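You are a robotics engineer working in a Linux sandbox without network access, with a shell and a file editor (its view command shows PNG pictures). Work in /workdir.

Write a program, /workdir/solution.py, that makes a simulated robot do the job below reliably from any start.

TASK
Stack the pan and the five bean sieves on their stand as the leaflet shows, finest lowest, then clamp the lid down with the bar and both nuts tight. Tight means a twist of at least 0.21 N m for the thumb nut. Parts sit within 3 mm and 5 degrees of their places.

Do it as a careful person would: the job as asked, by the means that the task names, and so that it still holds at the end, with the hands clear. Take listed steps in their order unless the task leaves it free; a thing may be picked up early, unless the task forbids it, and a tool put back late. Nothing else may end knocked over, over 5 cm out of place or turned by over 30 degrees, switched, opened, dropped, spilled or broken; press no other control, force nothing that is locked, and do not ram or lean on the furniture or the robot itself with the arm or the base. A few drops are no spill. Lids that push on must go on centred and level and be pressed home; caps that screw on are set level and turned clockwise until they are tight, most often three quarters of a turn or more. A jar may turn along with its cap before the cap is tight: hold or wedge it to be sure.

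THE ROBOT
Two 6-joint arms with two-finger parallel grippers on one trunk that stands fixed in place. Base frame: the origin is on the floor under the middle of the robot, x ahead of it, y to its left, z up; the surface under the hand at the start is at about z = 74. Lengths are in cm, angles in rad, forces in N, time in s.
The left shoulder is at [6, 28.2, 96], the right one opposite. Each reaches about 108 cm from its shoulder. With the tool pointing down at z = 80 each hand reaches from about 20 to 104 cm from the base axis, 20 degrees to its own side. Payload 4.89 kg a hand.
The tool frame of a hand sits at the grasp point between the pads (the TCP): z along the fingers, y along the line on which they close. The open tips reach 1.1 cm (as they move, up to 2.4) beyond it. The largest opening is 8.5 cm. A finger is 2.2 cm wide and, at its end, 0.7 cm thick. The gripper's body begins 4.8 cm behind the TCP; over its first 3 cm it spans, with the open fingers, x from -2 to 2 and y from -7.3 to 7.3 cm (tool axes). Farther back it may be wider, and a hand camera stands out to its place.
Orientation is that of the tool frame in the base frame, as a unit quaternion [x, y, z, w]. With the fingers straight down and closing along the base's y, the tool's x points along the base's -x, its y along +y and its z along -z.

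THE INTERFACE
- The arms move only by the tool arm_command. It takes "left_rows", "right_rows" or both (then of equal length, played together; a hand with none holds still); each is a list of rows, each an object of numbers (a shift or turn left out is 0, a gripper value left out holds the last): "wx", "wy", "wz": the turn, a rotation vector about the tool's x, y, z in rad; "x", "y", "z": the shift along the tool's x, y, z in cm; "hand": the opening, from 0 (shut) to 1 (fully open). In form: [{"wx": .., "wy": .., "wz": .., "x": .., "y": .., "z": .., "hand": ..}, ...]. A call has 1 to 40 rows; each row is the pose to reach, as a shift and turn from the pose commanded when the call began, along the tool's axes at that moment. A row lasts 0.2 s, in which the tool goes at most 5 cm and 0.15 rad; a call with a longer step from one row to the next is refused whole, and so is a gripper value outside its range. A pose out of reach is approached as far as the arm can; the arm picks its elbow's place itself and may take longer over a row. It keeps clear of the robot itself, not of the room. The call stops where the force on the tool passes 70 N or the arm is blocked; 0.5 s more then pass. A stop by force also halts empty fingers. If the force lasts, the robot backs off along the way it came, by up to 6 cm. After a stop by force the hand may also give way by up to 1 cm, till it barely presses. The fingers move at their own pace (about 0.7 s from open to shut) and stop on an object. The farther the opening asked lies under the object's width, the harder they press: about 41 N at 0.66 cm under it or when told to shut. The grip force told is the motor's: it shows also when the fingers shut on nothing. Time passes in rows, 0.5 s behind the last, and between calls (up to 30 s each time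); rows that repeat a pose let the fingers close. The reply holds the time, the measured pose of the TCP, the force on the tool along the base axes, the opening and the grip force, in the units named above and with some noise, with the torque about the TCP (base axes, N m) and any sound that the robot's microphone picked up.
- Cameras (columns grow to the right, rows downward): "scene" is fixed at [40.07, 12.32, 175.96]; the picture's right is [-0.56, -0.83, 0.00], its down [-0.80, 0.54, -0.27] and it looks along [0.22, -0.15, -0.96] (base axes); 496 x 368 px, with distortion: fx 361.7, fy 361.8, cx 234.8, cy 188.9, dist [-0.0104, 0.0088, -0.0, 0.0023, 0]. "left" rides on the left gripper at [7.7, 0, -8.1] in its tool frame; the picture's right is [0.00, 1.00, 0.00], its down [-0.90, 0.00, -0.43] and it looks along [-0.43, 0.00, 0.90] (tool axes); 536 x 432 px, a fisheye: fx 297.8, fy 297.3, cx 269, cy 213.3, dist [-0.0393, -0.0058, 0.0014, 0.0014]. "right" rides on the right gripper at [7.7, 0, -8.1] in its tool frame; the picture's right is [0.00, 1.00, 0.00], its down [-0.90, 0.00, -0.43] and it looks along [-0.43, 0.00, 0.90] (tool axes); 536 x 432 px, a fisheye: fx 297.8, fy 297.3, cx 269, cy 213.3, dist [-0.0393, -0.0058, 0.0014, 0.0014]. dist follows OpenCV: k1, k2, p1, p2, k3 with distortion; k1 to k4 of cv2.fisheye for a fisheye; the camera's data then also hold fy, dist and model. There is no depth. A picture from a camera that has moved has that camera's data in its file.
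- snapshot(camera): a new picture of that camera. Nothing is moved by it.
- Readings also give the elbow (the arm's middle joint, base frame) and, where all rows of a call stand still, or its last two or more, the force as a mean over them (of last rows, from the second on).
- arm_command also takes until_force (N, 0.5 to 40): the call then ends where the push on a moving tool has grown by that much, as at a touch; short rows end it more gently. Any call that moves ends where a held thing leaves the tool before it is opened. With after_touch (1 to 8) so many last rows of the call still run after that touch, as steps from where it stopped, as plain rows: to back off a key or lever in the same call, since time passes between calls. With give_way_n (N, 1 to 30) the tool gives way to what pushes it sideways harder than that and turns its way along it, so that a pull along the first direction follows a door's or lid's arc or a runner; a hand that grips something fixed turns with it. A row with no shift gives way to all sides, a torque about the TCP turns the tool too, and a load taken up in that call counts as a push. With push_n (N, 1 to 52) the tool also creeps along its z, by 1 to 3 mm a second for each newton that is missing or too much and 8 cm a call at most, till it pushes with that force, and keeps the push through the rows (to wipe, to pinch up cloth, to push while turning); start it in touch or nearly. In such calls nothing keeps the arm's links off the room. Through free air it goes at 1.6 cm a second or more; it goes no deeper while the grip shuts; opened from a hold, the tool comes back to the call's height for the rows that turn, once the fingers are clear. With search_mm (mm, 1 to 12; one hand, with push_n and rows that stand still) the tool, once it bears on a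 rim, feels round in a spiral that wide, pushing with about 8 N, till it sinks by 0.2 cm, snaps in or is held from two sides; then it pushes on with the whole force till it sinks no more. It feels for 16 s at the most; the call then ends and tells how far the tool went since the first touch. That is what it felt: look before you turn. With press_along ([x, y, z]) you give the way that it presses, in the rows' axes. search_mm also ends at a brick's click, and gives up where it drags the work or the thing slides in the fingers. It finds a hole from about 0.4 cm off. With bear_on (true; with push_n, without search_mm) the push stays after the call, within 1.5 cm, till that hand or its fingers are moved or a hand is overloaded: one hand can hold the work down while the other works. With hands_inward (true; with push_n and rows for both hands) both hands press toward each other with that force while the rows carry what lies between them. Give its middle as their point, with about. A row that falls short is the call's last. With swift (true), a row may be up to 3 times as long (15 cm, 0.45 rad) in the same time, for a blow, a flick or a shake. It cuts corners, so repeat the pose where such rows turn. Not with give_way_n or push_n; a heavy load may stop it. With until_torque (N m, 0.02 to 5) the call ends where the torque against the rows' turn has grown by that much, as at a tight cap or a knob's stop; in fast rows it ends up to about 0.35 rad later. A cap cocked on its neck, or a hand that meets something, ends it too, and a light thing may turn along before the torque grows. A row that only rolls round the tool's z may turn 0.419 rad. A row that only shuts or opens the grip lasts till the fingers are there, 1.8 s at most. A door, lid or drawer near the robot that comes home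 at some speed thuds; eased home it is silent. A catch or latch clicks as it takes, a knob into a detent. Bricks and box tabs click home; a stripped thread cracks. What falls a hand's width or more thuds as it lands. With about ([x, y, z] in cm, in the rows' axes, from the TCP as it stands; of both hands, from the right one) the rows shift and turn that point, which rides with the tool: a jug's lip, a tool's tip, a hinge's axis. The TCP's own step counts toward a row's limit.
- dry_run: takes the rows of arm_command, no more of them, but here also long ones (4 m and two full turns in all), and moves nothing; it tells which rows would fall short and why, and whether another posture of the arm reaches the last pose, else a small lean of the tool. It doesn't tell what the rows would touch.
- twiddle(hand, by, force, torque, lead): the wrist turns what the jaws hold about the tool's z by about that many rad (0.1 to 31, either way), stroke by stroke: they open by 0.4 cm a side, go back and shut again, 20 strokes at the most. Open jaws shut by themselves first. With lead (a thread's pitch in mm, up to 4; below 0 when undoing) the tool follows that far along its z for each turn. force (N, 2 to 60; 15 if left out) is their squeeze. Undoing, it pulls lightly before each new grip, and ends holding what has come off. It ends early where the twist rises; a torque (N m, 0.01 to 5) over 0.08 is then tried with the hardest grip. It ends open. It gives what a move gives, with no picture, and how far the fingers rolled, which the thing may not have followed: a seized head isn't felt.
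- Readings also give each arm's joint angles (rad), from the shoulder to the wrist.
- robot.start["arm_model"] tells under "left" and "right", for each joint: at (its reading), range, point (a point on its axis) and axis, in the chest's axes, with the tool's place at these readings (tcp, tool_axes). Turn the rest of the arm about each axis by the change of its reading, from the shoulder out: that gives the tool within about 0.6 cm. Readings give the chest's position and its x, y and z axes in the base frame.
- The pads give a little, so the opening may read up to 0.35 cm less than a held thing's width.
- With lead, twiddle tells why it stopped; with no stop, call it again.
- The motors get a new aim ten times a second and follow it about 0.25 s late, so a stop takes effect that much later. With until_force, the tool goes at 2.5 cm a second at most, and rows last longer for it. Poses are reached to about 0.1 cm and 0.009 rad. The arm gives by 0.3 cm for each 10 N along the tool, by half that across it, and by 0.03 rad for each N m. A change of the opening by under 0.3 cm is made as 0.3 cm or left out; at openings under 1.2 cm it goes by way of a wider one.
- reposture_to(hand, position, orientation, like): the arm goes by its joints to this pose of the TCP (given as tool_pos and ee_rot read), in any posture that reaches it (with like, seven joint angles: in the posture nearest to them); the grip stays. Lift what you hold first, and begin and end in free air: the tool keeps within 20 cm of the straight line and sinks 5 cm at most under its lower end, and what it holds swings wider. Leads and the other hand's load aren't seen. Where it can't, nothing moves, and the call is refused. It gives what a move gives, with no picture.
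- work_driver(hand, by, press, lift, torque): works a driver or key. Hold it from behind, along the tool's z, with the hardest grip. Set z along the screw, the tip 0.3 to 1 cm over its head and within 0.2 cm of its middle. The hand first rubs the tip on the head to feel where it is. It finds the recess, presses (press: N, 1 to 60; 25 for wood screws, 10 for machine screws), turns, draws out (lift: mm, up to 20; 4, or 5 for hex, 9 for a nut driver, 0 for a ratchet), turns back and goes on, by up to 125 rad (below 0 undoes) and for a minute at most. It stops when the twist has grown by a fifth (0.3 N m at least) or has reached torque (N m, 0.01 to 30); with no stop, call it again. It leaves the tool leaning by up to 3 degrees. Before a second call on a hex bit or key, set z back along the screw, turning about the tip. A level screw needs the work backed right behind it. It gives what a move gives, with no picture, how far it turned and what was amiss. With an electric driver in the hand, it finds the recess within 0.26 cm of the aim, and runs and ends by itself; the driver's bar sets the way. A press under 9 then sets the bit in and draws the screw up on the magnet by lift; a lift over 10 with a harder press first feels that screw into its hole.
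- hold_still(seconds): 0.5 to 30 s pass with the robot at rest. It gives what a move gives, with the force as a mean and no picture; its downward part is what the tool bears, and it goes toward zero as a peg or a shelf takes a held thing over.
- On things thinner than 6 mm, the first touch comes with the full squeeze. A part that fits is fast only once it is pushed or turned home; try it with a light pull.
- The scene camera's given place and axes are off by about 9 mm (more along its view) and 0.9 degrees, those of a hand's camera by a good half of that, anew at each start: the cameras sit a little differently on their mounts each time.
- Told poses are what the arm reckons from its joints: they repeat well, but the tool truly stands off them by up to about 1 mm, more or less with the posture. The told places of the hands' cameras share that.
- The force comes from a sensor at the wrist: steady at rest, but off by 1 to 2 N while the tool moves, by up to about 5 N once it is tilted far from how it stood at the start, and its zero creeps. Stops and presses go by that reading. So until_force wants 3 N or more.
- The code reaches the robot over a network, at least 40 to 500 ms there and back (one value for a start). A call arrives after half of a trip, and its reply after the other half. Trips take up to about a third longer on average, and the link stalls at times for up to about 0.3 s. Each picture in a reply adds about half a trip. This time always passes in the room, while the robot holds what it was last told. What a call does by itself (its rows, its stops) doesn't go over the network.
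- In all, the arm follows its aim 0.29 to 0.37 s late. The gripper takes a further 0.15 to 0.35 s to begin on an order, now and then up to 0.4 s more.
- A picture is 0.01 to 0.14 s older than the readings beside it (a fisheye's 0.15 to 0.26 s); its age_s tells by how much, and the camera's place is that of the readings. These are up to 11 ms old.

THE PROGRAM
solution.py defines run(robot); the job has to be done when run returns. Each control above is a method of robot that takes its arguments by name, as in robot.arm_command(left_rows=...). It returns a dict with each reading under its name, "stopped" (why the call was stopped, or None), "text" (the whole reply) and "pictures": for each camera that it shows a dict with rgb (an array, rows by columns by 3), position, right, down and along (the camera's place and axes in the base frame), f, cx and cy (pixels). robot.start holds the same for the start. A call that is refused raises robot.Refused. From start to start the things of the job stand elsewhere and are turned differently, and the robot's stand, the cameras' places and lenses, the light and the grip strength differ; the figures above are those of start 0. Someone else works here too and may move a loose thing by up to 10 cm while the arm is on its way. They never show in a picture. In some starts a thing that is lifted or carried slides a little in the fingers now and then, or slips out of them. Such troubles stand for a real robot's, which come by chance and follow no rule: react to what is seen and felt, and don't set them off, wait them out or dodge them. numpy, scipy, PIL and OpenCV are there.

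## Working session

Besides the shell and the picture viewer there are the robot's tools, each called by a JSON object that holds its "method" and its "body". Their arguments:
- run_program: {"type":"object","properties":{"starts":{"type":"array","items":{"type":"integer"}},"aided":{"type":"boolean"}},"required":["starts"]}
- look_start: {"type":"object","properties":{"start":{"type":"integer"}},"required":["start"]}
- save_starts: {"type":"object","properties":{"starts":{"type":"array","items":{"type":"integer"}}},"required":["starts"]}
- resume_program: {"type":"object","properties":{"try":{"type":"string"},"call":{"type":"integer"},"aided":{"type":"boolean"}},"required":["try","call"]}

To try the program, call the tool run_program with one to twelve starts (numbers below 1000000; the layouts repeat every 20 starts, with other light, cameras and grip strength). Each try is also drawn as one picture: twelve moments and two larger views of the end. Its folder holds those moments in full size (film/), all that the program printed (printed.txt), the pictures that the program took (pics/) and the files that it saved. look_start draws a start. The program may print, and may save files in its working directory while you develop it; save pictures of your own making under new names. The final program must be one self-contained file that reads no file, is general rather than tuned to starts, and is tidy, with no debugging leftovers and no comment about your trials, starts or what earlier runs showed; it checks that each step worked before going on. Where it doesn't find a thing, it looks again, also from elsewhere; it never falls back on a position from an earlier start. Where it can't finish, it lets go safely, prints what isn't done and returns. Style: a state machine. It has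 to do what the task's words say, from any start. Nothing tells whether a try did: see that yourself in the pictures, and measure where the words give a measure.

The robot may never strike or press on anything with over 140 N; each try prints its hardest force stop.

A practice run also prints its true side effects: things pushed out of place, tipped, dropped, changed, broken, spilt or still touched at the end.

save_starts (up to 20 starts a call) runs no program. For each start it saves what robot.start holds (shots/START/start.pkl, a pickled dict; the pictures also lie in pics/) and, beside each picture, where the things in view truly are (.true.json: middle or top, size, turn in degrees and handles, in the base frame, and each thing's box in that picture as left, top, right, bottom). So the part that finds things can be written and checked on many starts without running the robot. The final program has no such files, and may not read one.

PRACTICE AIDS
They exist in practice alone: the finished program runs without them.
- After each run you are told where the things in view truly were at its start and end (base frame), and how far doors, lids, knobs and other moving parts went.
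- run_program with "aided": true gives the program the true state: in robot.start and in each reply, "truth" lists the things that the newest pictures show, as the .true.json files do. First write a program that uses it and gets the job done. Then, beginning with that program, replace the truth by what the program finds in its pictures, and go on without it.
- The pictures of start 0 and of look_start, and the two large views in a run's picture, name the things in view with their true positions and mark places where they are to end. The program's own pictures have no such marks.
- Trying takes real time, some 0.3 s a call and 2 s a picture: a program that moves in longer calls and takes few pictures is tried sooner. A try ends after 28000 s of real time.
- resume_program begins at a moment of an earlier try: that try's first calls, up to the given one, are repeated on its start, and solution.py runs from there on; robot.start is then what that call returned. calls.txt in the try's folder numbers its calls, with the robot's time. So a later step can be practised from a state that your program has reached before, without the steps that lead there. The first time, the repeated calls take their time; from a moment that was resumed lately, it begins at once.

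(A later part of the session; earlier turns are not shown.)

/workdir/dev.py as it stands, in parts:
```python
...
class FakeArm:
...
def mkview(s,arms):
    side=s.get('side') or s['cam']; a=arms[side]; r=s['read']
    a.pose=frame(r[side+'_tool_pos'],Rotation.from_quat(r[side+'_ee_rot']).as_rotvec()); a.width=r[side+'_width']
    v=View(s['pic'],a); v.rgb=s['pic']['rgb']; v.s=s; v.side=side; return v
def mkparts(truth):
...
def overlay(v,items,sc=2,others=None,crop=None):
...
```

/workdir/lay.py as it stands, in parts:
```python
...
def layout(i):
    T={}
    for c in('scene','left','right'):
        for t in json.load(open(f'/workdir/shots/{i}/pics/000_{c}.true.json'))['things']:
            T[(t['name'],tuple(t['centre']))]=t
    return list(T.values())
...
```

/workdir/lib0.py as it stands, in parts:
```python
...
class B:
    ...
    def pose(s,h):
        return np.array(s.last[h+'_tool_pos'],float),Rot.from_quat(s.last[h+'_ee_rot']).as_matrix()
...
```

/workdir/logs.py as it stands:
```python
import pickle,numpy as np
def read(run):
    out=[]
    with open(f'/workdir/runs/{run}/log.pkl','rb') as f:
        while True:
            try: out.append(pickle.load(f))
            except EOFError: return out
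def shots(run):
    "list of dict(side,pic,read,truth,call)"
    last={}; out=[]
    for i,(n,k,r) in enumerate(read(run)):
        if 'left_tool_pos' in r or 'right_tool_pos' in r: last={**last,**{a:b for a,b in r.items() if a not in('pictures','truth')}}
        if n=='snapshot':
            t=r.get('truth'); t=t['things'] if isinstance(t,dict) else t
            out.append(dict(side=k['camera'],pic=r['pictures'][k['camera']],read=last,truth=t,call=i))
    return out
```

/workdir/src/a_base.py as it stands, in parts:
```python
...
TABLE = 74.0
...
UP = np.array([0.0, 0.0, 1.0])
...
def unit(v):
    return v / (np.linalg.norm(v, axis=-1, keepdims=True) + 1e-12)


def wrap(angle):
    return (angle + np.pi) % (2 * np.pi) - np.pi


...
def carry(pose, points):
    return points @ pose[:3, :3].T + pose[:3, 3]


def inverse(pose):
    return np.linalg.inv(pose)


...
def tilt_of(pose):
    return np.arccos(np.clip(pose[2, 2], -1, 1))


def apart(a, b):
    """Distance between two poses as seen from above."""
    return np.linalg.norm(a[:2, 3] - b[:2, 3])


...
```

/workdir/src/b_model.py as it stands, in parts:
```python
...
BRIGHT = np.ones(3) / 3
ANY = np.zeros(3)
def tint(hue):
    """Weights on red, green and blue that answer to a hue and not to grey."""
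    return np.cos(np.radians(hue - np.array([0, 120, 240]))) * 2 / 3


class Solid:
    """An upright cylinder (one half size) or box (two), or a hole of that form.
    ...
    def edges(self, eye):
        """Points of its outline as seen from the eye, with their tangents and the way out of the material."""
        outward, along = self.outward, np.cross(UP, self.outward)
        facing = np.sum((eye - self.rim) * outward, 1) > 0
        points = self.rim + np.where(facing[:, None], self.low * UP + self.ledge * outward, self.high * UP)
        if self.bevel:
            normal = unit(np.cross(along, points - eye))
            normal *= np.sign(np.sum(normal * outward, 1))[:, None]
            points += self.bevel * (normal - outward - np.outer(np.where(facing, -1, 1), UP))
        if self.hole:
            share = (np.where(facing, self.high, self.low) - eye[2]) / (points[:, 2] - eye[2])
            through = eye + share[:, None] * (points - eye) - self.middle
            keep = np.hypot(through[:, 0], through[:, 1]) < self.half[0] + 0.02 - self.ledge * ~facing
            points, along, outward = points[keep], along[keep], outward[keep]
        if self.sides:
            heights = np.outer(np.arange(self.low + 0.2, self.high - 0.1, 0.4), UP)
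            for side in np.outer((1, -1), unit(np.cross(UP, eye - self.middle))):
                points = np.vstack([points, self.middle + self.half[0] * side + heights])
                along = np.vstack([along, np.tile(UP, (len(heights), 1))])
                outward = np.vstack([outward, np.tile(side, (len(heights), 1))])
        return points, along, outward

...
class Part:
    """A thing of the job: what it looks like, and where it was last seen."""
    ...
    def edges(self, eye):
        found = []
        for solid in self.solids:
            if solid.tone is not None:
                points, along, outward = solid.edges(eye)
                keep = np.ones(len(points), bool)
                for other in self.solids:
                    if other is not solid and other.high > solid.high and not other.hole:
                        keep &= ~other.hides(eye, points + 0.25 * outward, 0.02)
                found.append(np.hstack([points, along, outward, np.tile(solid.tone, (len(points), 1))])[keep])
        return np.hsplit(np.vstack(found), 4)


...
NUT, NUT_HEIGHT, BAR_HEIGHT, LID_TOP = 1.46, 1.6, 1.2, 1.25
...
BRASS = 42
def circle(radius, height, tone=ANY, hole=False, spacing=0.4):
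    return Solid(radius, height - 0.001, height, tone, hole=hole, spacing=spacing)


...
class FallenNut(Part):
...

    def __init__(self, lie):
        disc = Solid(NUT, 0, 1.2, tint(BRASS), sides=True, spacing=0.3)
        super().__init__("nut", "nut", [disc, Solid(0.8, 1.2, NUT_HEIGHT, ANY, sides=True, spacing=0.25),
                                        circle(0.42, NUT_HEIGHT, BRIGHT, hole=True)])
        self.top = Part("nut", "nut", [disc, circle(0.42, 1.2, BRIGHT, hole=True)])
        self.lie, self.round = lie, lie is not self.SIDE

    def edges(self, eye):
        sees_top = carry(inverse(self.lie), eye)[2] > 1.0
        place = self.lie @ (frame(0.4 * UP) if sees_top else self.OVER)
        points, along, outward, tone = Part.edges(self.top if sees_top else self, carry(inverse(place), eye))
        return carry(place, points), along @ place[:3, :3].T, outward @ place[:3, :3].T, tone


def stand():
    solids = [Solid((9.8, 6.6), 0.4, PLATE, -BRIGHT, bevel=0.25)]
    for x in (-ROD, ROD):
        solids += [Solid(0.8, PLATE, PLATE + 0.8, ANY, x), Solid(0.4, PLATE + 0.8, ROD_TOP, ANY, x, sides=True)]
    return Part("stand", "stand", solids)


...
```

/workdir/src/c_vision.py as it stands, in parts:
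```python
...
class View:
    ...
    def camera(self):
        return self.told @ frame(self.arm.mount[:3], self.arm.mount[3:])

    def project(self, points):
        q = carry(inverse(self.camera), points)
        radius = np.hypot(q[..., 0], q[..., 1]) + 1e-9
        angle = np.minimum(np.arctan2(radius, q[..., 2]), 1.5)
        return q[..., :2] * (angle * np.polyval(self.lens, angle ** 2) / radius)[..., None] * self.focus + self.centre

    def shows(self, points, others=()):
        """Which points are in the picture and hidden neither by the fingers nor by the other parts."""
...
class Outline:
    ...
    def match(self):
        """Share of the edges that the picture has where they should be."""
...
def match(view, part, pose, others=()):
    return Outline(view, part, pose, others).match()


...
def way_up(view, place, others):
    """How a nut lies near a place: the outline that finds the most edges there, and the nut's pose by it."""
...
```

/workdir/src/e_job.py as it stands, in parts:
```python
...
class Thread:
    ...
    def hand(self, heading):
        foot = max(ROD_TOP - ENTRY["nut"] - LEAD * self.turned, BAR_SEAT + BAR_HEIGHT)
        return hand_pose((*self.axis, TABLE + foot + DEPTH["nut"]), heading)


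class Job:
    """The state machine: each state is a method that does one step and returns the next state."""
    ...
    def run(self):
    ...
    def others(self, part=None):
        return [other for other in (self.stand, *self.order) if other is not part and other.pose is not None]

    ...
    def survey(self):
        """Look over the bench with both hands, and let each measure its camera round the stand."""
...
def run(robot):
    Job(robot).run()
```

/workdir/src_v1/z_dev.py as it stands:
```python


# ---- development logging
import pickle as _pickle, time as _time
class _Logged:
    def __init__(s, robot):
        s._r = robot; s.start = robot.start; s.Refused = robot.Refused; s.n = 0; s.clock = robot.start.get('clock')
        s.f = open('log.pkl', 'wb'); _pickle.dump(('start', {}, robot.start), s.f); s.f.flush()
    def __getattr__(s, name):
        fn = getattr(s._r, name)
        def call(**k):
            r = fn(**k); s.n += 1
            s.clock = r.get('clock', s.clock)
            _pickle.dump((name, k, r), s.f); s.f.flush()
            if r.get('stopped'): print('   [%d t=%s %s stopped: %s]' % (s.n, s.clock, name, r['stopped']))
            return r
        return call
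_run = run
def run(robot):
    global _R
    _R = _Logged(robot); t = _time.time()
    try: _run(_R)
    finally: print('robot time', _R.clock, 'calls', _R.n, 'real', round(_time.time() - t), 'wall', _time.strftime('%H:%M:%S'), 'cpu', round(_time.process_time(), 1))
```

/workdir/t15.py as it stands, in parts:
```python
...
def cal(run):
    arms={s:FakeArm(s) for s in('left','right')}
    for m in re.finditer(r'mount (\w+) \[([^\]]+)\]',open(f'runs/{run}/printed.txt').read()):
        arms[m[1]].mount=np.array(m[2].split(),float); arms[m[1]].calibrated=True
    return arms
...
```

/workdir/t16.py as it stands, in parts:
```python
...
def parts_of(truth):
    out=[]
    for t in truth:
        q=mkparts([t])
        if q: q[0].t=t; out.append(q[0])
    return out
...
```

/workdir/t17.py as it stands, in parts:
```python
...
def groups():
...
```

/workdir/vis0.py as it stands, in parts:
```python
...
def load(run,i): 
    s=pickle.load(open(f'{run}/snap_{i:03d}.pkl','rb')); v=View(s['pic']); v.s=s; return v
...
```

```bash
cd /workdir && cat > t24.py <<'EOF'
from dev import *
import sys,io,contextlib,lay
class Replay:
    class Refused(Exception): pass
    def __init__(s,run): s.L=read(run); s.start=s.L[0][2]; s.n=0; s.clock=0
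    def __getattr__(s,name):
        def call(**k):
            s.n+=1; assert s.L[s.n][0]==name,(s.n,name); return s.L[s.n][2]
        return call
def surveyed(run):
    J=Job(Replay(run))
    with contextlib.redirect_stdout(io.StringIO()): J.survey()
    return J
def one(run):
    J=surveyed(run); P=mkparts(lay.layout(int(run.split('start')[1])%20)); s=run
    for p in [J.stand]+J.order:
        if p.pose is None: s+=' %s:None'%p.name; continue
        e=min(apart(p.pose,q.pose) for q in P if q.kind==p.kind and (p.kind=='nut' or q.name==p.name))
        s+=' %s:%.2f'%(p.name[:3],e)
    return s+' maxx %.1f'%max(p.pose[0,3] for p in J.others())
if __name__=='__main__':
    from multiprocessing import Pool
    for s in Pool(2).map(one,['020_start%d'%i for i in (1023,1024,1026,1027,1029,1030,1034,1039)]): print(s)
EOF
time python3 t24.py
```

```text
020_start1023 sta:0.17 pan:0.16 blu:0.16 gre:0.14 yel:0.13 ora:0.10 red:0.16 lid:0.16 bar:0.12 fir:0.09 sec:0.11 maxx 78.4
020_start1024 sta:0.18 pan:0.09 blu:0.39 gre:0.17 yel:0.31 ora:0.27 red:0.25 lid:0.16 bar:0.16 fir:0.15 sec:0.14 maxx 78.8
020_start1026 sta:0.18 pan:0.24 blu:0.05 gre:0.25 yel:0.21 ora:0.15 red:0.10 lid:0.21 bar:0.22 fir:0.17 sec:0.24 maxx 83.5
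020_start1027 sta:0.04 pan:0.11 blu:0.16 gre:0.14 yel:0.02 ora:0.14 red:0.05 lid:0.10 bar:0.07 fir:0.01 sec:0.11 maxx 73.8
020_start1029 sta:0.10 pan:0.17 blu:0.05 gre:0.12 yel:0.10 ora:0.13 red:0.07 lid:0.12 bar:0.07 fir:0.09 sec:0.10 maxx 83.6
020_start1030 sta:0.07 pan:0.19 blu:0.16 gre:0.02 yel:0.22 ora:0.14 red:0.16 lid:0.04 bar:0.07 fir:0.10 sec:0.10 maxx 84.3
020_start1034 sta:0.07 pan:0.06 blu:0.11 gre:0.09 yel:0.17 ora:0.17 red:0.07 lid:0.08 bar:1.24 fir:0.06 sec:0.09 maxx 73.6
020_start1039 sta:0.11 pan:0.43 blu:0.29 gre:0.08 yel:0.25 ora:0.18 red:0.21 lid:0.08 bar:0.15 fir:0.05 sec:0.17 maxx 78.5
real	1m12.750s
user	2m21.202s
sys	0m0.895s
```

```bash
cd /workdir && cp -r src src_v3 && python3 - <<'EOF'
def sub(path, old, new):
    s=open(path).read(); assert s.count(old)==1,(path,old,s.count(old)); open(path,'w').write(s.replace(old,new))
B,C,E='src/b_model.py','src/c_vision.py','src/e_job.py'
s=open(B).read()
a=s.index('        outward, along = self.outward, np.cross(UP, self.outward)'); b=s.index('        if self.sides:')
s=s[:a]+'''        facing = np.sum((eye - self.rim) * self.outward, 1) > 0
        upper, lower = np.flatnonzero(facing != (eye[2] > self.high)), np.flatnonzero(facing)
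        index, top = np.r_[upper, lower], np.arange(len(upper) + len(lower)) < len(upper)
        outward, along = self.outward[index], np.cross(UP, self.outward[index])
        points = self.rim[index] + np.where(top[:, None], self.high * UP, self.low * UP + self.ledge * outward)
        outward = outward + np.outer(np.where(top, 1, -1), UP)
        if self.bevel:
            normal = unit(np.cross(along, points - eye))
            points += self.bevel * (normal * np.sign(np.sum(normal * outward, 1))[:, None] - outward)
        if self.hole:
            share = (np.where(top, self.low, self.high) - eye[2]) / (points[:, 2] - eye[2])
            through = eye + share[:, None] * (points - eye) - self.middle
            keep = np.hypot(through[:, 0], through[:, 1]) < self.half[0] + 0.02 - self.ledge * top
            points, along, outward = points[keep], along[keep], outward[keep]
'''+s[b:]
a=s.index('    def __init__(self, lie):'); b=s.index('def stand():')
s=s[:a]+'''    def __init__(self, lie):
        def disc_and_collar(disc, collar):
            return [Solid(NUT, *disc, tint(BRASS), sides=True, spacing=0.3), Solid(0.8, *collar, ANY, sides=True, spacing=0.25),
                    circle(0.42, NUT_HEIGHT, BRIGHT, hole=True)]

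        super().__init__("nut", "nut", disc_and_collar((0.4, NUT_HEIGHT), (0, 0.4)))
        self.underside = Part("nut", "nut", disc_and_collar((0, 1.2), (1.2, NUT_HEIGHT)))
        self.lie, self.round = lie, lie is not self.SIDE

    def edges(self, eye):
        sees_top = carry(inverse(self.lie), eye)[2] > NUT_HEIGHT / 2
        face, place = (self, self.lie) if sees_top else (self.underside, self.lie @ self.OVER)
        points, along, outward, tone = Part.edges(face, carry(inverse(place), eye))
        return carry(place, points), along @ place[:3, :3].T, outward @ place[:3, :3].T, tone


'''+s[b:]
open(B,'w').write(s)
sub(B,'points + 0.25 * outward, 0.02)','points + (0.25, 0.25, 0) * outward, 0.02)')
EOF
cat > t25.py <<'EOF'
from t17 import *
import t17,io,contextlib
from multiprocessing import Pool
t17.RUNS19+=['020_start%d'%i for i in (1023,1024,1026,1027,1029,1034,1039)]
G=groups(); jobs=[]
for key,l in G.items():
    if key[1] not in (0,1,90,180): continue
    l=sorted(l,key=lambda e:e[0]); pick=[]
    for e in l:
        if e[0]<(48 if key[1]>5 else 25) and len(pick)<(5 if key[1]>5 else 1) and all(np.linalg.norm(e[2].camera[:3,3]-q[2].camera[:3,3])>3 for q in pick) and e[0]>15: pick.append(e)
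    jobs+=[(key,e) for e in pick]
def work(i):
    key,(d,call,v,c,O,t)=jobs[i]; buf=io.StringIO()
    with contextlib.redirect_stdout(buf): line,pose=way_up(v,np.r_[c[0]+.1,c[1]-.1,TABLE+2*(c[2]>76.2)],O)
    ev=np.array(buf.getvalue().split()[-18:],float); tilt=round(np.degrees(tilt_of(pose)))
    ok=abs(tilt-key[1])<5; dy=0; k=ev.argmax()
    if ok and tilt==90: dy=np.degrees(wrap(np.arctan2(pose[1,2],pose[0,2])-np.radians(t['yaw'])+np.pi/2))
    rival=max(ev[j] for j in range(18) if j!=k and not(j>1 and k>1 and abs(wrap((j-k)*np.pi/8))<1.5))
    return '%s c%d t%d d%.0f -> t%d dyaw %.0f match %.2f ev %d rival %d err %.2f %s'%(key[0][9:],call,key[1],d,tilt,dy,line.match(),ev[k],rival,np.linalg.norm(carry(pose,.8*UP)-c),'' if ok else 'WRONG')
if __name__=='__main__':
    with Pool(2) as p:
        for r in p.map(work,range(len(jobs))): print(r)
EOF
time python3 t25.py > o5.txt; grep " t90 d" o5.txt | awk '$3=="t90"'; echo; awk '$3!="t90"' o5.txt | awk '{print $12-$14, $0}' | sort -n | head -24; wc -l o5.txt
```

```text
Still running in the background as job /tmp/bash_jobs.1000/372dd49a34c9 (pid 7042).
```

```bash
cd /workdir; ps aux | grep -c "t25.py"; ps aux --sort=-rss | head -5 | cut -c1-150; free -g; wc -l o5.txt; cat /tmp/bash_jobs.1000/372dd49a34c9/stderr | tail; ls -d src_v3; grep -c "upper, lower = np.flat" src/b_model.py
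```

```text
2
USER       PID %CPU %MEM    VSZ   RSS TTY      STAT START   TIME COMMAND
root         1  0.3  0.3  65992 13968 ?        S<Ll Dec26   2:34 /process_api --firecracker-init --addr 0.0.0.0:2024 --max-ws-buffer-size 32768 --bloc
agent     7093 38.1  0.0   7112  2276 ?        R    04:08   0:01 ps aux --sort=-rss
               total        used        free      shared  buff/cache   available
Mem:               3           3           0           0           0           0
Swap:              0           0           0
0 o5.txt
src_v3
1
```

```bash
cd /workdir && kill 7047; sleep 3; cat > mkcases.py <<'EOF'
# extract light-weight cases (fallen nuts, tilted rings) from logs, one run at a time
from t16 import *
import sys,pickle,gc
os.makedirs('cases',exist_ok=True)
for run in sys.argv[1:]:
    arms=cal(run if not run.startswith('018') else '017_start52'); seen={}
    for s in shots(run):
        if s['side']=='scene' or not s['truth'] or (s['call']<25 and not run.startswith('018')): continue
        v=mkview(s,arms); P=parts_of(s['truth'])
        for p in P:
            t=p.t; c=np.array(t['centre']); d=np.linalg.norm(c-v.camera[:3,3])
            if p.kind in('stand','bar') or c[2]>80 or d>48 or d<15: continue
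            if p.kind!='nut' and t['tilt']<5: continue
            O=[q for q in P if q is not p and q.t['tilt']<5 and q.t['centre'][2]<95 and np.linalg.norm(np.array(q.t['centre'])-v.hand[:3,3])>7]
            if not v.shows(c[None]+0.8*UP,O)[0] or v.arm.width<2.0 or abs(v.arm.width-2.93)<.2 or abs(v.arm.width-3.4)<.1: continue
            l=seen.setdefault((p.name,t['tilt'],round(c[0]),round(c[1])),[])
            eye=v.camera[:3,3]
            if all(np.linalg.norm(eye-e['eye'])>3 for e in l) and (t['tilt']>5 or d<25):
                l.append(dict(run=run,d=d,call=s['call'],shot=s,eye=eye,t=t,others=[q.t for q in O],mount=arms[s['side']].mount))
    out=[e for k,l in seen.items() for e in sorted(l,key=lambda e:e['d'])[:5 if k[1]>5 else 1]]
    pickle.dump(out,open(f'cases/{run}.pkl','wb')); print(run,len(out),flush=True); del seen,out; gc.collect()
EOF
cat >> dev.py <<'EOF'
def case(e):
    a=FakeArm(e['shot']['side']); a.mount=e['mount']; a.calibrated=True
    return mkview(e['shot'],{a.side:a}),mkparts(e['others']),np.array(e['t']['centre'])
EOF
python3 mkcases.py $(cd runs; ls -d 016* 018* 019* 020*) | paste -sd' '; du -sh cases
```

```text
016_start0 31 016_start10 13 016_start3 25 016_start4 16 018_start52 13 019_start1001 14 019_start1002 13 019_start1005 17 019_start1008 11 019_start1012 14 019_start1014 12 019_start1017 6 019_start1019 9 020_start1023 7 020_start1024 18 020_start1026 12 020_start1027 3 020_start1029 22 020_start1030 7 020_start1034 7 020_start1039 13
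178M	cases
```

```bash
cd /workdir && cat > t25.py <<'EOF'
from dev import *
import io,contextlib,pickle
from multiprocessing import Pool
def work(f):
  out=[]
  for e in pickle.load(open(f,'rb')):
    t=e['t']
    if 'nut' not in t['name'] or t['tilt'] not in (0,1,90,180): continue
    v,O,c=case(e); buf=io.StringIO()
    with contextlib.redirect_stdout(buf): line,pose=way_up(v,np.r_[c[0]+.1,c[1]-.1,TABLE+2*(c[2]>76.2)],O)
    ev=np.array(buf.getvalue().split()[-18:],float); tilt=round(np.degrees(tilt_of(pose)))
    ok=abs(tilt-t['tilt'])<5; dy=0; k=ev.argmax()
    if ok and tilt==90: dy=np.degrees(wrap(np.arctan2(pose[1,2],pose[0,2])-np.radians(t['yaw'])+np.pi/2))
    rival=max(ev[j] for j in range(18) if j!=k and not(j>1 and k>1 and abs(wrap((j-k)*np.pi/8))<1.5))
    out.append('%s c%d t%d d%.0f -> t%d dyaw %.0f match %.2f ev %d rival %d err %.2f %s'%(e['run'][9:],e['call'],t['tilt'],e['d'],tilt,dy,line.match(),ev[k],rival,np.linalg.norm(carry(pose,.8*UP)-c),'' if ok else 'WRONG'))
  return out
if __name__=='__main__':
    with Pool(2) as p:
        for r in p.imap(work,sorted(glob.glob('cases/*.pkl'))): print('\n'.join(r),flush=True)
EOF
time timeout 550 python3 t25.py > o5.txt; awk '$3=="t90"' o5.txt; echo; awk '$3!="t90" && NF' o5.txt | awk '{print $12-$14, $0}' | sort -n | head -24; wc -l o5.txt
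```

```text
0 c204 t90 d23 -> t90 dyaw -179 match 1.00 ev 35 rival 20 err 0.12 
0 c293 t90 d28 -> t90 dyaw 178 match 0.73 ev 28 rival 13 err 0.14 
0 c198 t90 d38 -> t90 dyaw -178 match 0.68 ev 30 rival 14 err 0.17 
0 c341 t90 d39 -> t90 dyaw -177 match 0.65 ev 28 rival 21 err 0.19 
0 c290 t90 d40 -> t90 dyaw -179 match 0.74 ev 34 rival 18 err 0.16 
0 c450 t90 d38 -> t90 dyaw -4 match 0.59 ev 24 rival 13 err 0.11 
0 c453 t90 d41 -> t90 dyaw -30 match 0.54 ev 20 rival 19 err 0.26 
0 c476 t90 d41 -> t90 dyaw 10 match 0.56 ev 22 rival 18 err 0.14 
0 c504 t90 d42 -> t90 dyaw -4 match 0.65 ev 24 rival 22 err 0.11 
0 c456 t90 d43 -> t90 dyaw -4 match 0.59 ev 24 rival 18 err 0.13 
10 c83 t90 d19 -> t90 dyaw 179 match 0.90 ev 40 rival 18 err 0.08 
10 c395 t90 d22 -> t90 dyaw 179 match 0.79 ev 22 rival 12 err 0.14 
10 c248 t90 d26 -> t90 dyaw 177 match 0.76 ev 15 rival 14 err 0.26 
10 c86 t90 d42 -> t90 dyaw -61 match 0.51 ev 18 rival 14 err 0.59 
10 c452 t90 d44 -> t90 dyaw -178 match 0.62 ev 24 rival 19 err 0.09 
52 c24 t90 d19 -> t90 dyaw -3 match 1.00 ev 39 rival 18 err 0.31 
52 c29 t90 d19 -> t90 dyaw 1 match 0.88 ev 46 rival 21 err 0.19 
52 c69 t90 d21 -> t90 dyaw -4 match 0.84 ev 36 rival 11 err 0.10 
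52 c20 t90 d42 -> t90 dyaw 8 match 0.60 ev 22 rival 16 err 0.20 
52 c120 t90 d21 -> t90 dyaw 179 match 0.84 ev 36 rival 12 err 0.17 
52 c116 t90 d42 -> t90 dyaw 176 match 0.70 ev 31 rival 12 err 0.21 
1001 c348 t90 d19 -> t90 dyaw -4 match 0.98 ev 38 rival 19 err 0.16 
1001 c345 t90 d20 -> t90 dyaw 2 match 0.98 ev 41 rival 22 err 0.17 
1001 c342 t90 d42 -> t90 dyaw 1 match 0.58 ev 23 rival 21 err 0.18 
1001 c460 t90 d19 -> t90 dyaw -3 match 0.98 ev 38 rival 21 err 0.09 
1001 c457 t90 d42 -> t90 dyaw 5 match 0.62 ev 26 rival 22 err 0.19 
1002 c381 t90 d21 -> t90 dyaw 179 match 0.89 ev 39 rival 13 err 0.13 
1002 c364 t90 d42 -> t90 dyaw -179 match 0.82 ev 35 rival 21 err 0.11 
1002 c367 t90 d44 -> t90 dyaw 179 match 0.77 ev 18 rival 16 err 0.17 
1002 c373 t90 d45 -> t90 dyaw -177 match 0.88 ev 44 rival 21 err 0.14 
1005 c445 t90 d17 -> t90 dyaw 180 match 0.69 ev 32 rival 22 err 0.13 
1005 c438 t90 d17 -> t90 dyaw -179 match 0.94 ev 36 rival 24 err 0.11 
1005 c442 t90 d19 -> t90 dyaw 180 match 0.57 ev 22 rival 10 err 0.13 
1005 c434 t90 d41 -> t90 dyaw -178 match 0.57 ev 22 rival 18 err 0.16 
1008 c366 t90 d20 -> t90 dyaw 1 match 0.87 ev 38 rival 12 err 0.20 
1008 c362 t90 d42 -> t90 dyaw 0 match 0.95 ev 38 rival 28 err 0.07 
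1012 c369 t90 d19 -> t90 dyaw 177 match 0.98 ev 38 rival 19 err 0.16 
1012 c365 t90 d42 -> t90 dyaw 167 match 0.64 ev 27 rival 13 err 0.09 
1012 c512 t90 d21 -> t90 dyaw -180 match 0.87 ev 38 rival 19 err 0.14 
1012 c508 t90 d42 -> t90 dyaw -178 match 0.80 ev 34 rival 20 err 0.09 
1019 c349 t90 d17 -> t90 dyaw -1 match 0.74 ev 36 rival 23 err 0.08 
1019 c346 t90 d20 -> t90 dyaw -179 match 0.55 ev 21 rival 15 err 0.38 
1019 c343 t90 d41 -> t90 dyaw -1 match 0.62 ev 26 rival 14 err 0.06 
1024 c357 t90 d21 -> t90 dyaw 179 match 0.82 ev 35 rival 11 err 0.09 
1024 c345 t90 d41 -> t90 dyaw 180 match 0.80 ev 34 rival 15 err 0.12 
1024 c354 t90 d47 -> t90 dyaw -180 match 0.89 ev 46 rival 20 err 0.17 
1024 c391 t90 d19 -> t90 dyaw -180 match 0.77 ev 38 rival 23 err 0.10 
1024 c394 t90 d21 -> t90 dyaw 180 match 0.84 ev 36 rival 7 err 0.13 
1024 c376 t90 d47 -> t90 dyaw 179 match 0.70 ev 31 rival 13 err 0.08 
1024 c416 t90 d21 -> t90 dyaw 0 match 0.82 ev 35 rival 9 err 0.24 
1024 c404 t90 d42 -> t90 dyaw 2 match 0.61 ev 23 rival 13 err 0.14 
1024 c413 t90 d46 -> t90 dyaw -1 match 0.87 ev 38 rival 28 err 0.22 
1024 c484 t90 d19 -> t90 dyaw -180 match 0.94 ev 36 rival 19 err 0.05 
1024 c465 t90 d21 -> t90 dyaw -175 match 0.51 ev 16 rival 14 err 0.12 
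1024 c462 t90 d42 -> t90 dyaw -179 match 0.71 ev 32 rival 19 err 0.21 
1026 c413 t90 d21 -> t90 dyaw 0 match 0.48 ev 14 rival 10 err 0.13 
1026 c410 t90 d42 -> t90 dyaw 2 match 0.77 ev 36 rival 16 err 0.21 
1029 c415 t90 d20 -> t90 dyaw 180 match 0.84 ev 36 rival 13 err 0.18 
1029 c412 t90 d42 -> t90 dyaw 179 match 0.80 ev 34 rival 15 err 0.06 
1029 c519 t90 d22 -> t90 dyaw 1 match 0.80 ev 38 rival 8 err 0.12 
1029 c516 t90 d43 -> t90 dyaw -4 match 0.81 ev 39 rival 13 err 0.15 
1039 c547 t90 d20 -> t90 dyaw 0 match 0.73 ev 36 rival 25 err 0.15 
1039 c511 t90 d20 -> t90 dyaw 2 match 0.92 ev 35 rival 16 err 0.11 
1039 c434 t90 d22 -> t90 dyaw -178 match 0.48 ev 16 rival 15 err 0.48 
1039 c431 t90 d43 -> t90 dyaw 2 match 0.70 ev 31 rival 18 err 0.11 

0 1023 c562 t180 d47 -> t90 dyaw 0 match 0.69 ev 26 rival 26 err 0.72 WRONG
0 1024 c39 t0 d20 -> t0 dyaw 0 match 0.40 ev 8 rival 8 err 0.10 
1 1001 c441 t180 d47 -> t180 dyaw 0 match 0.65 ev 30 rival 29 err 0.27 
1 1014 c342 t180 d22 -> t0 dyaw 0 match 0.62 ev 19 rival 18 err 0.16 WRONG
1 1014 c60 t0 d23 -> t90 dyaw 0 match 0.35 ev 6 rival 5 err 1.03 WRONG
1 1019 c317 t180 d43 -> t90 dyaw 0 match 0.71 ev 29 rival 28 err 0.68 WRONG
2 1001 c322 t180 d45 -> t180 dyaw 0 match 0.66 ev 30 rival 28 err 0.23 
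2 1008 c344 t180 d45 -> t180 dyaw 0 match 0.74 ev 36 rival 34 err 0.12 
2 1012 c39 t0 d20 -> t90 dyaw 0 match 0.32 ev 5 rival 3 err 0.90 WRONG
2 1024 c330 t180 d47 -> t90 dyaw 0 match 0.76 ev 30 rival 28 err 0.66 WRONG
2 3 c39 t0 d21 -> t0 dyaw 0 match 0.44 ev 10 rival 8 err 0.06 
2 3 c58 t0 d21 -> t0 dyaw 0 match 0.46 ev 11 rival 9 err 0.07 
3 0 c119 t180 d41 -> t180 dyaw 0 match 0.82 ev 42 rival 39 err 0.10 
3 1005 c407 t180 d41 -> t0 dyaw 0 match 0.85 ev 31 rival 28 err 0.17 WRONG
3 1029 c397 t180 d45 -> t90 dyaw 0 match 0.79 ev 33 rival 30 err 0.69 WRONG
3 1029 c504 t180 d22 -> t180 dyaw 0 match 0.55 ev 22 rival 19 err 0.13 
5 10 c283 t0 d18 -> t0 dyaw 0 match 0.79 ev 16 rival 11 err 0.07 
5 1012 c344 t180 d43 -> t180 dyaw 0 match 0.80 ev 40 rival 35 err 0.09 
5 1014 c363 t180 d43 -> t180 dyaw 0 match 0.80 ev 40 rival 35 err 0.20 
6 1039 c415 t180 d43 -> t180 dyaw 0 match 0.85 ev 44 rival 38 err 0.11 
7 1019 c324 t180 d20 -> t180 dyaw 0 match 0.46 ev 16 rival 9 err 0.13 
7 3 c118 t0 d21 -> t0 dyaw 0 match 0.58 ev 17 rival 10 err 0.04 
9 1005 c414 t180 d20 -> t180 dyaw 0 match 0.69 ev 32 rival 23 err 0.16 
9 1014 c338 t180 d45 -> t180 dyaw 0 match 0.77 ev 38 rival 29 err 0.18 
189 o5.txt
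real	1m50.143s
user	3m38.200s
sys	0m0.239s
```

```bash
cd /workdir && cat > t26.py <<'EOF'
from dev import *
import pickle,io,contextlib
W=[('020_start1026',413),('020_start1024',465),('020_start1039',434),('019_start1019',346),('019_start1019',324),('020_start1029',504),('019_start1014',342),('019_start1005',442)]
T=[]
for run,call in W:
    e=[e for e in pickle.load(open(f'cases/{run}.pkl','rb')) if e['call']==call and e['t']['tilt']>5][0]
    v,O,c=case(e)
    with contextlib.redirect_stdout(io.StringIO()): line,pose=way_up(v,np.r_[c[0]+.1,c[1]-.1,TABLE],O)
    u=v.project(c[None])[0].astype(int); print(run,call,u,v.image.shape)
    im=overlay(v,[(line.part,line.pose)],6,O,(u[0]-33,u[1]-33,u[0]+33,u[1]+33)); T.append(cv2.resize(im,(396,396)))
cv2.imwrite('v/a.png',np.vstack([np.hstack(T[:4]),np.hstack(T[4:])]))
EOF
python3 t26.py
```

```text
020_start1026 413 [277 264] (432, 536, 3)
020_start1024 465 [263 257] (432, 536, 3)
020_start1039 434 [268 244] (432, 536, 3)
019_start1019 346 [267 252] (432, 536, 3)
019_start1019 324 [265 290] (432, 536, 3)
020_start1029 504 [258 271] (432, 536, 3)
019_start1014 342 [269 278] (432, 536, 3)
019_start1005 442 [261 224] (432, 536, 3)
```

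View /workdir/v/a.png

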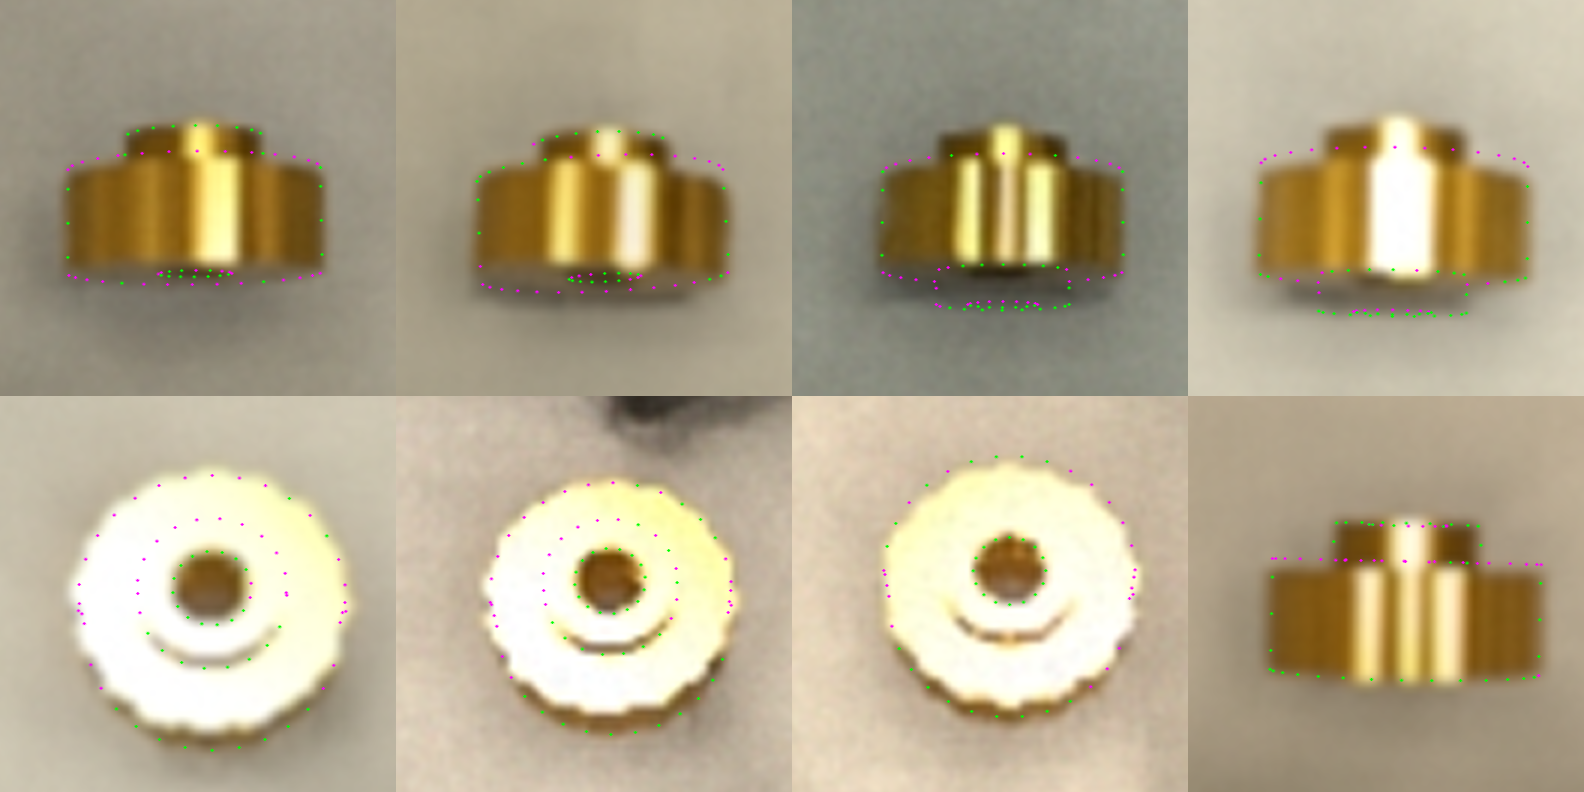

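```bash
cd /workdir && ls && wc -l src/*.py && cat build.sh
```

```text
__pycache__
build.sh
cal0.npy
cal0.py
cases
dev.py
lay.py
lib0.py
logs.py
mkcases.py
mock.py
mont.py
o0.txt
o1.txt
o2.txt
o3.txt
o4_after.txt
o4_before.txt
o5.txt
pics
replay.py
runs
shots
solution.py
src
src_v1
src_v2
src_v3
start0
t1.py
t10.py
t11.py
t12.py
t13.py
t14.py
t15.py
t16.py
t17.py
t18.py
t19.py
t2.py
t20.py
t21.py
t22.py
t23.py
t24.py
t25.py
t26.py
t3.py
t4.py
t5.py
t6.py
t7.py
t8.py
t9.py
v
vis0.py
   99 src/a_base.py
  192 src/b_model.py
  406 src/c_vision.py
  188 src/d_arm.py
  742 src/e_job.py
    2 src/t_am.py
   19 src/t_bar.py
   35 src/t_drop.py
   11 src/t_dry.py
    1 src/t_resume.py
   18 src/t_survey.py
   35 src/t_torque.py
   38 src/t_turn.py
   32 src/z_dev.py
 1818 total
#!/bin/bash
cd /workdir
if [ "$1" = final ]; then cat src/[a-h]_*.py | grep -v '# dbg$' | cat -s | python3 -c "
import sys,re
s=sys.stdin.read()
s=re.sub(r'\n+(?=(def |class |# -----))', '\n\n\n', s)
s=re.sub(r'(# -{20,}[^\n]*)\n\n\n', r'\1\n\n', s)
sys.stdout.write(s)" > solution.py
else cat src/[a-h]_*.py $@ src/z_dev.py > solution.py; fi
python3 -m py_compile solution.py && wc -l solution.py
```

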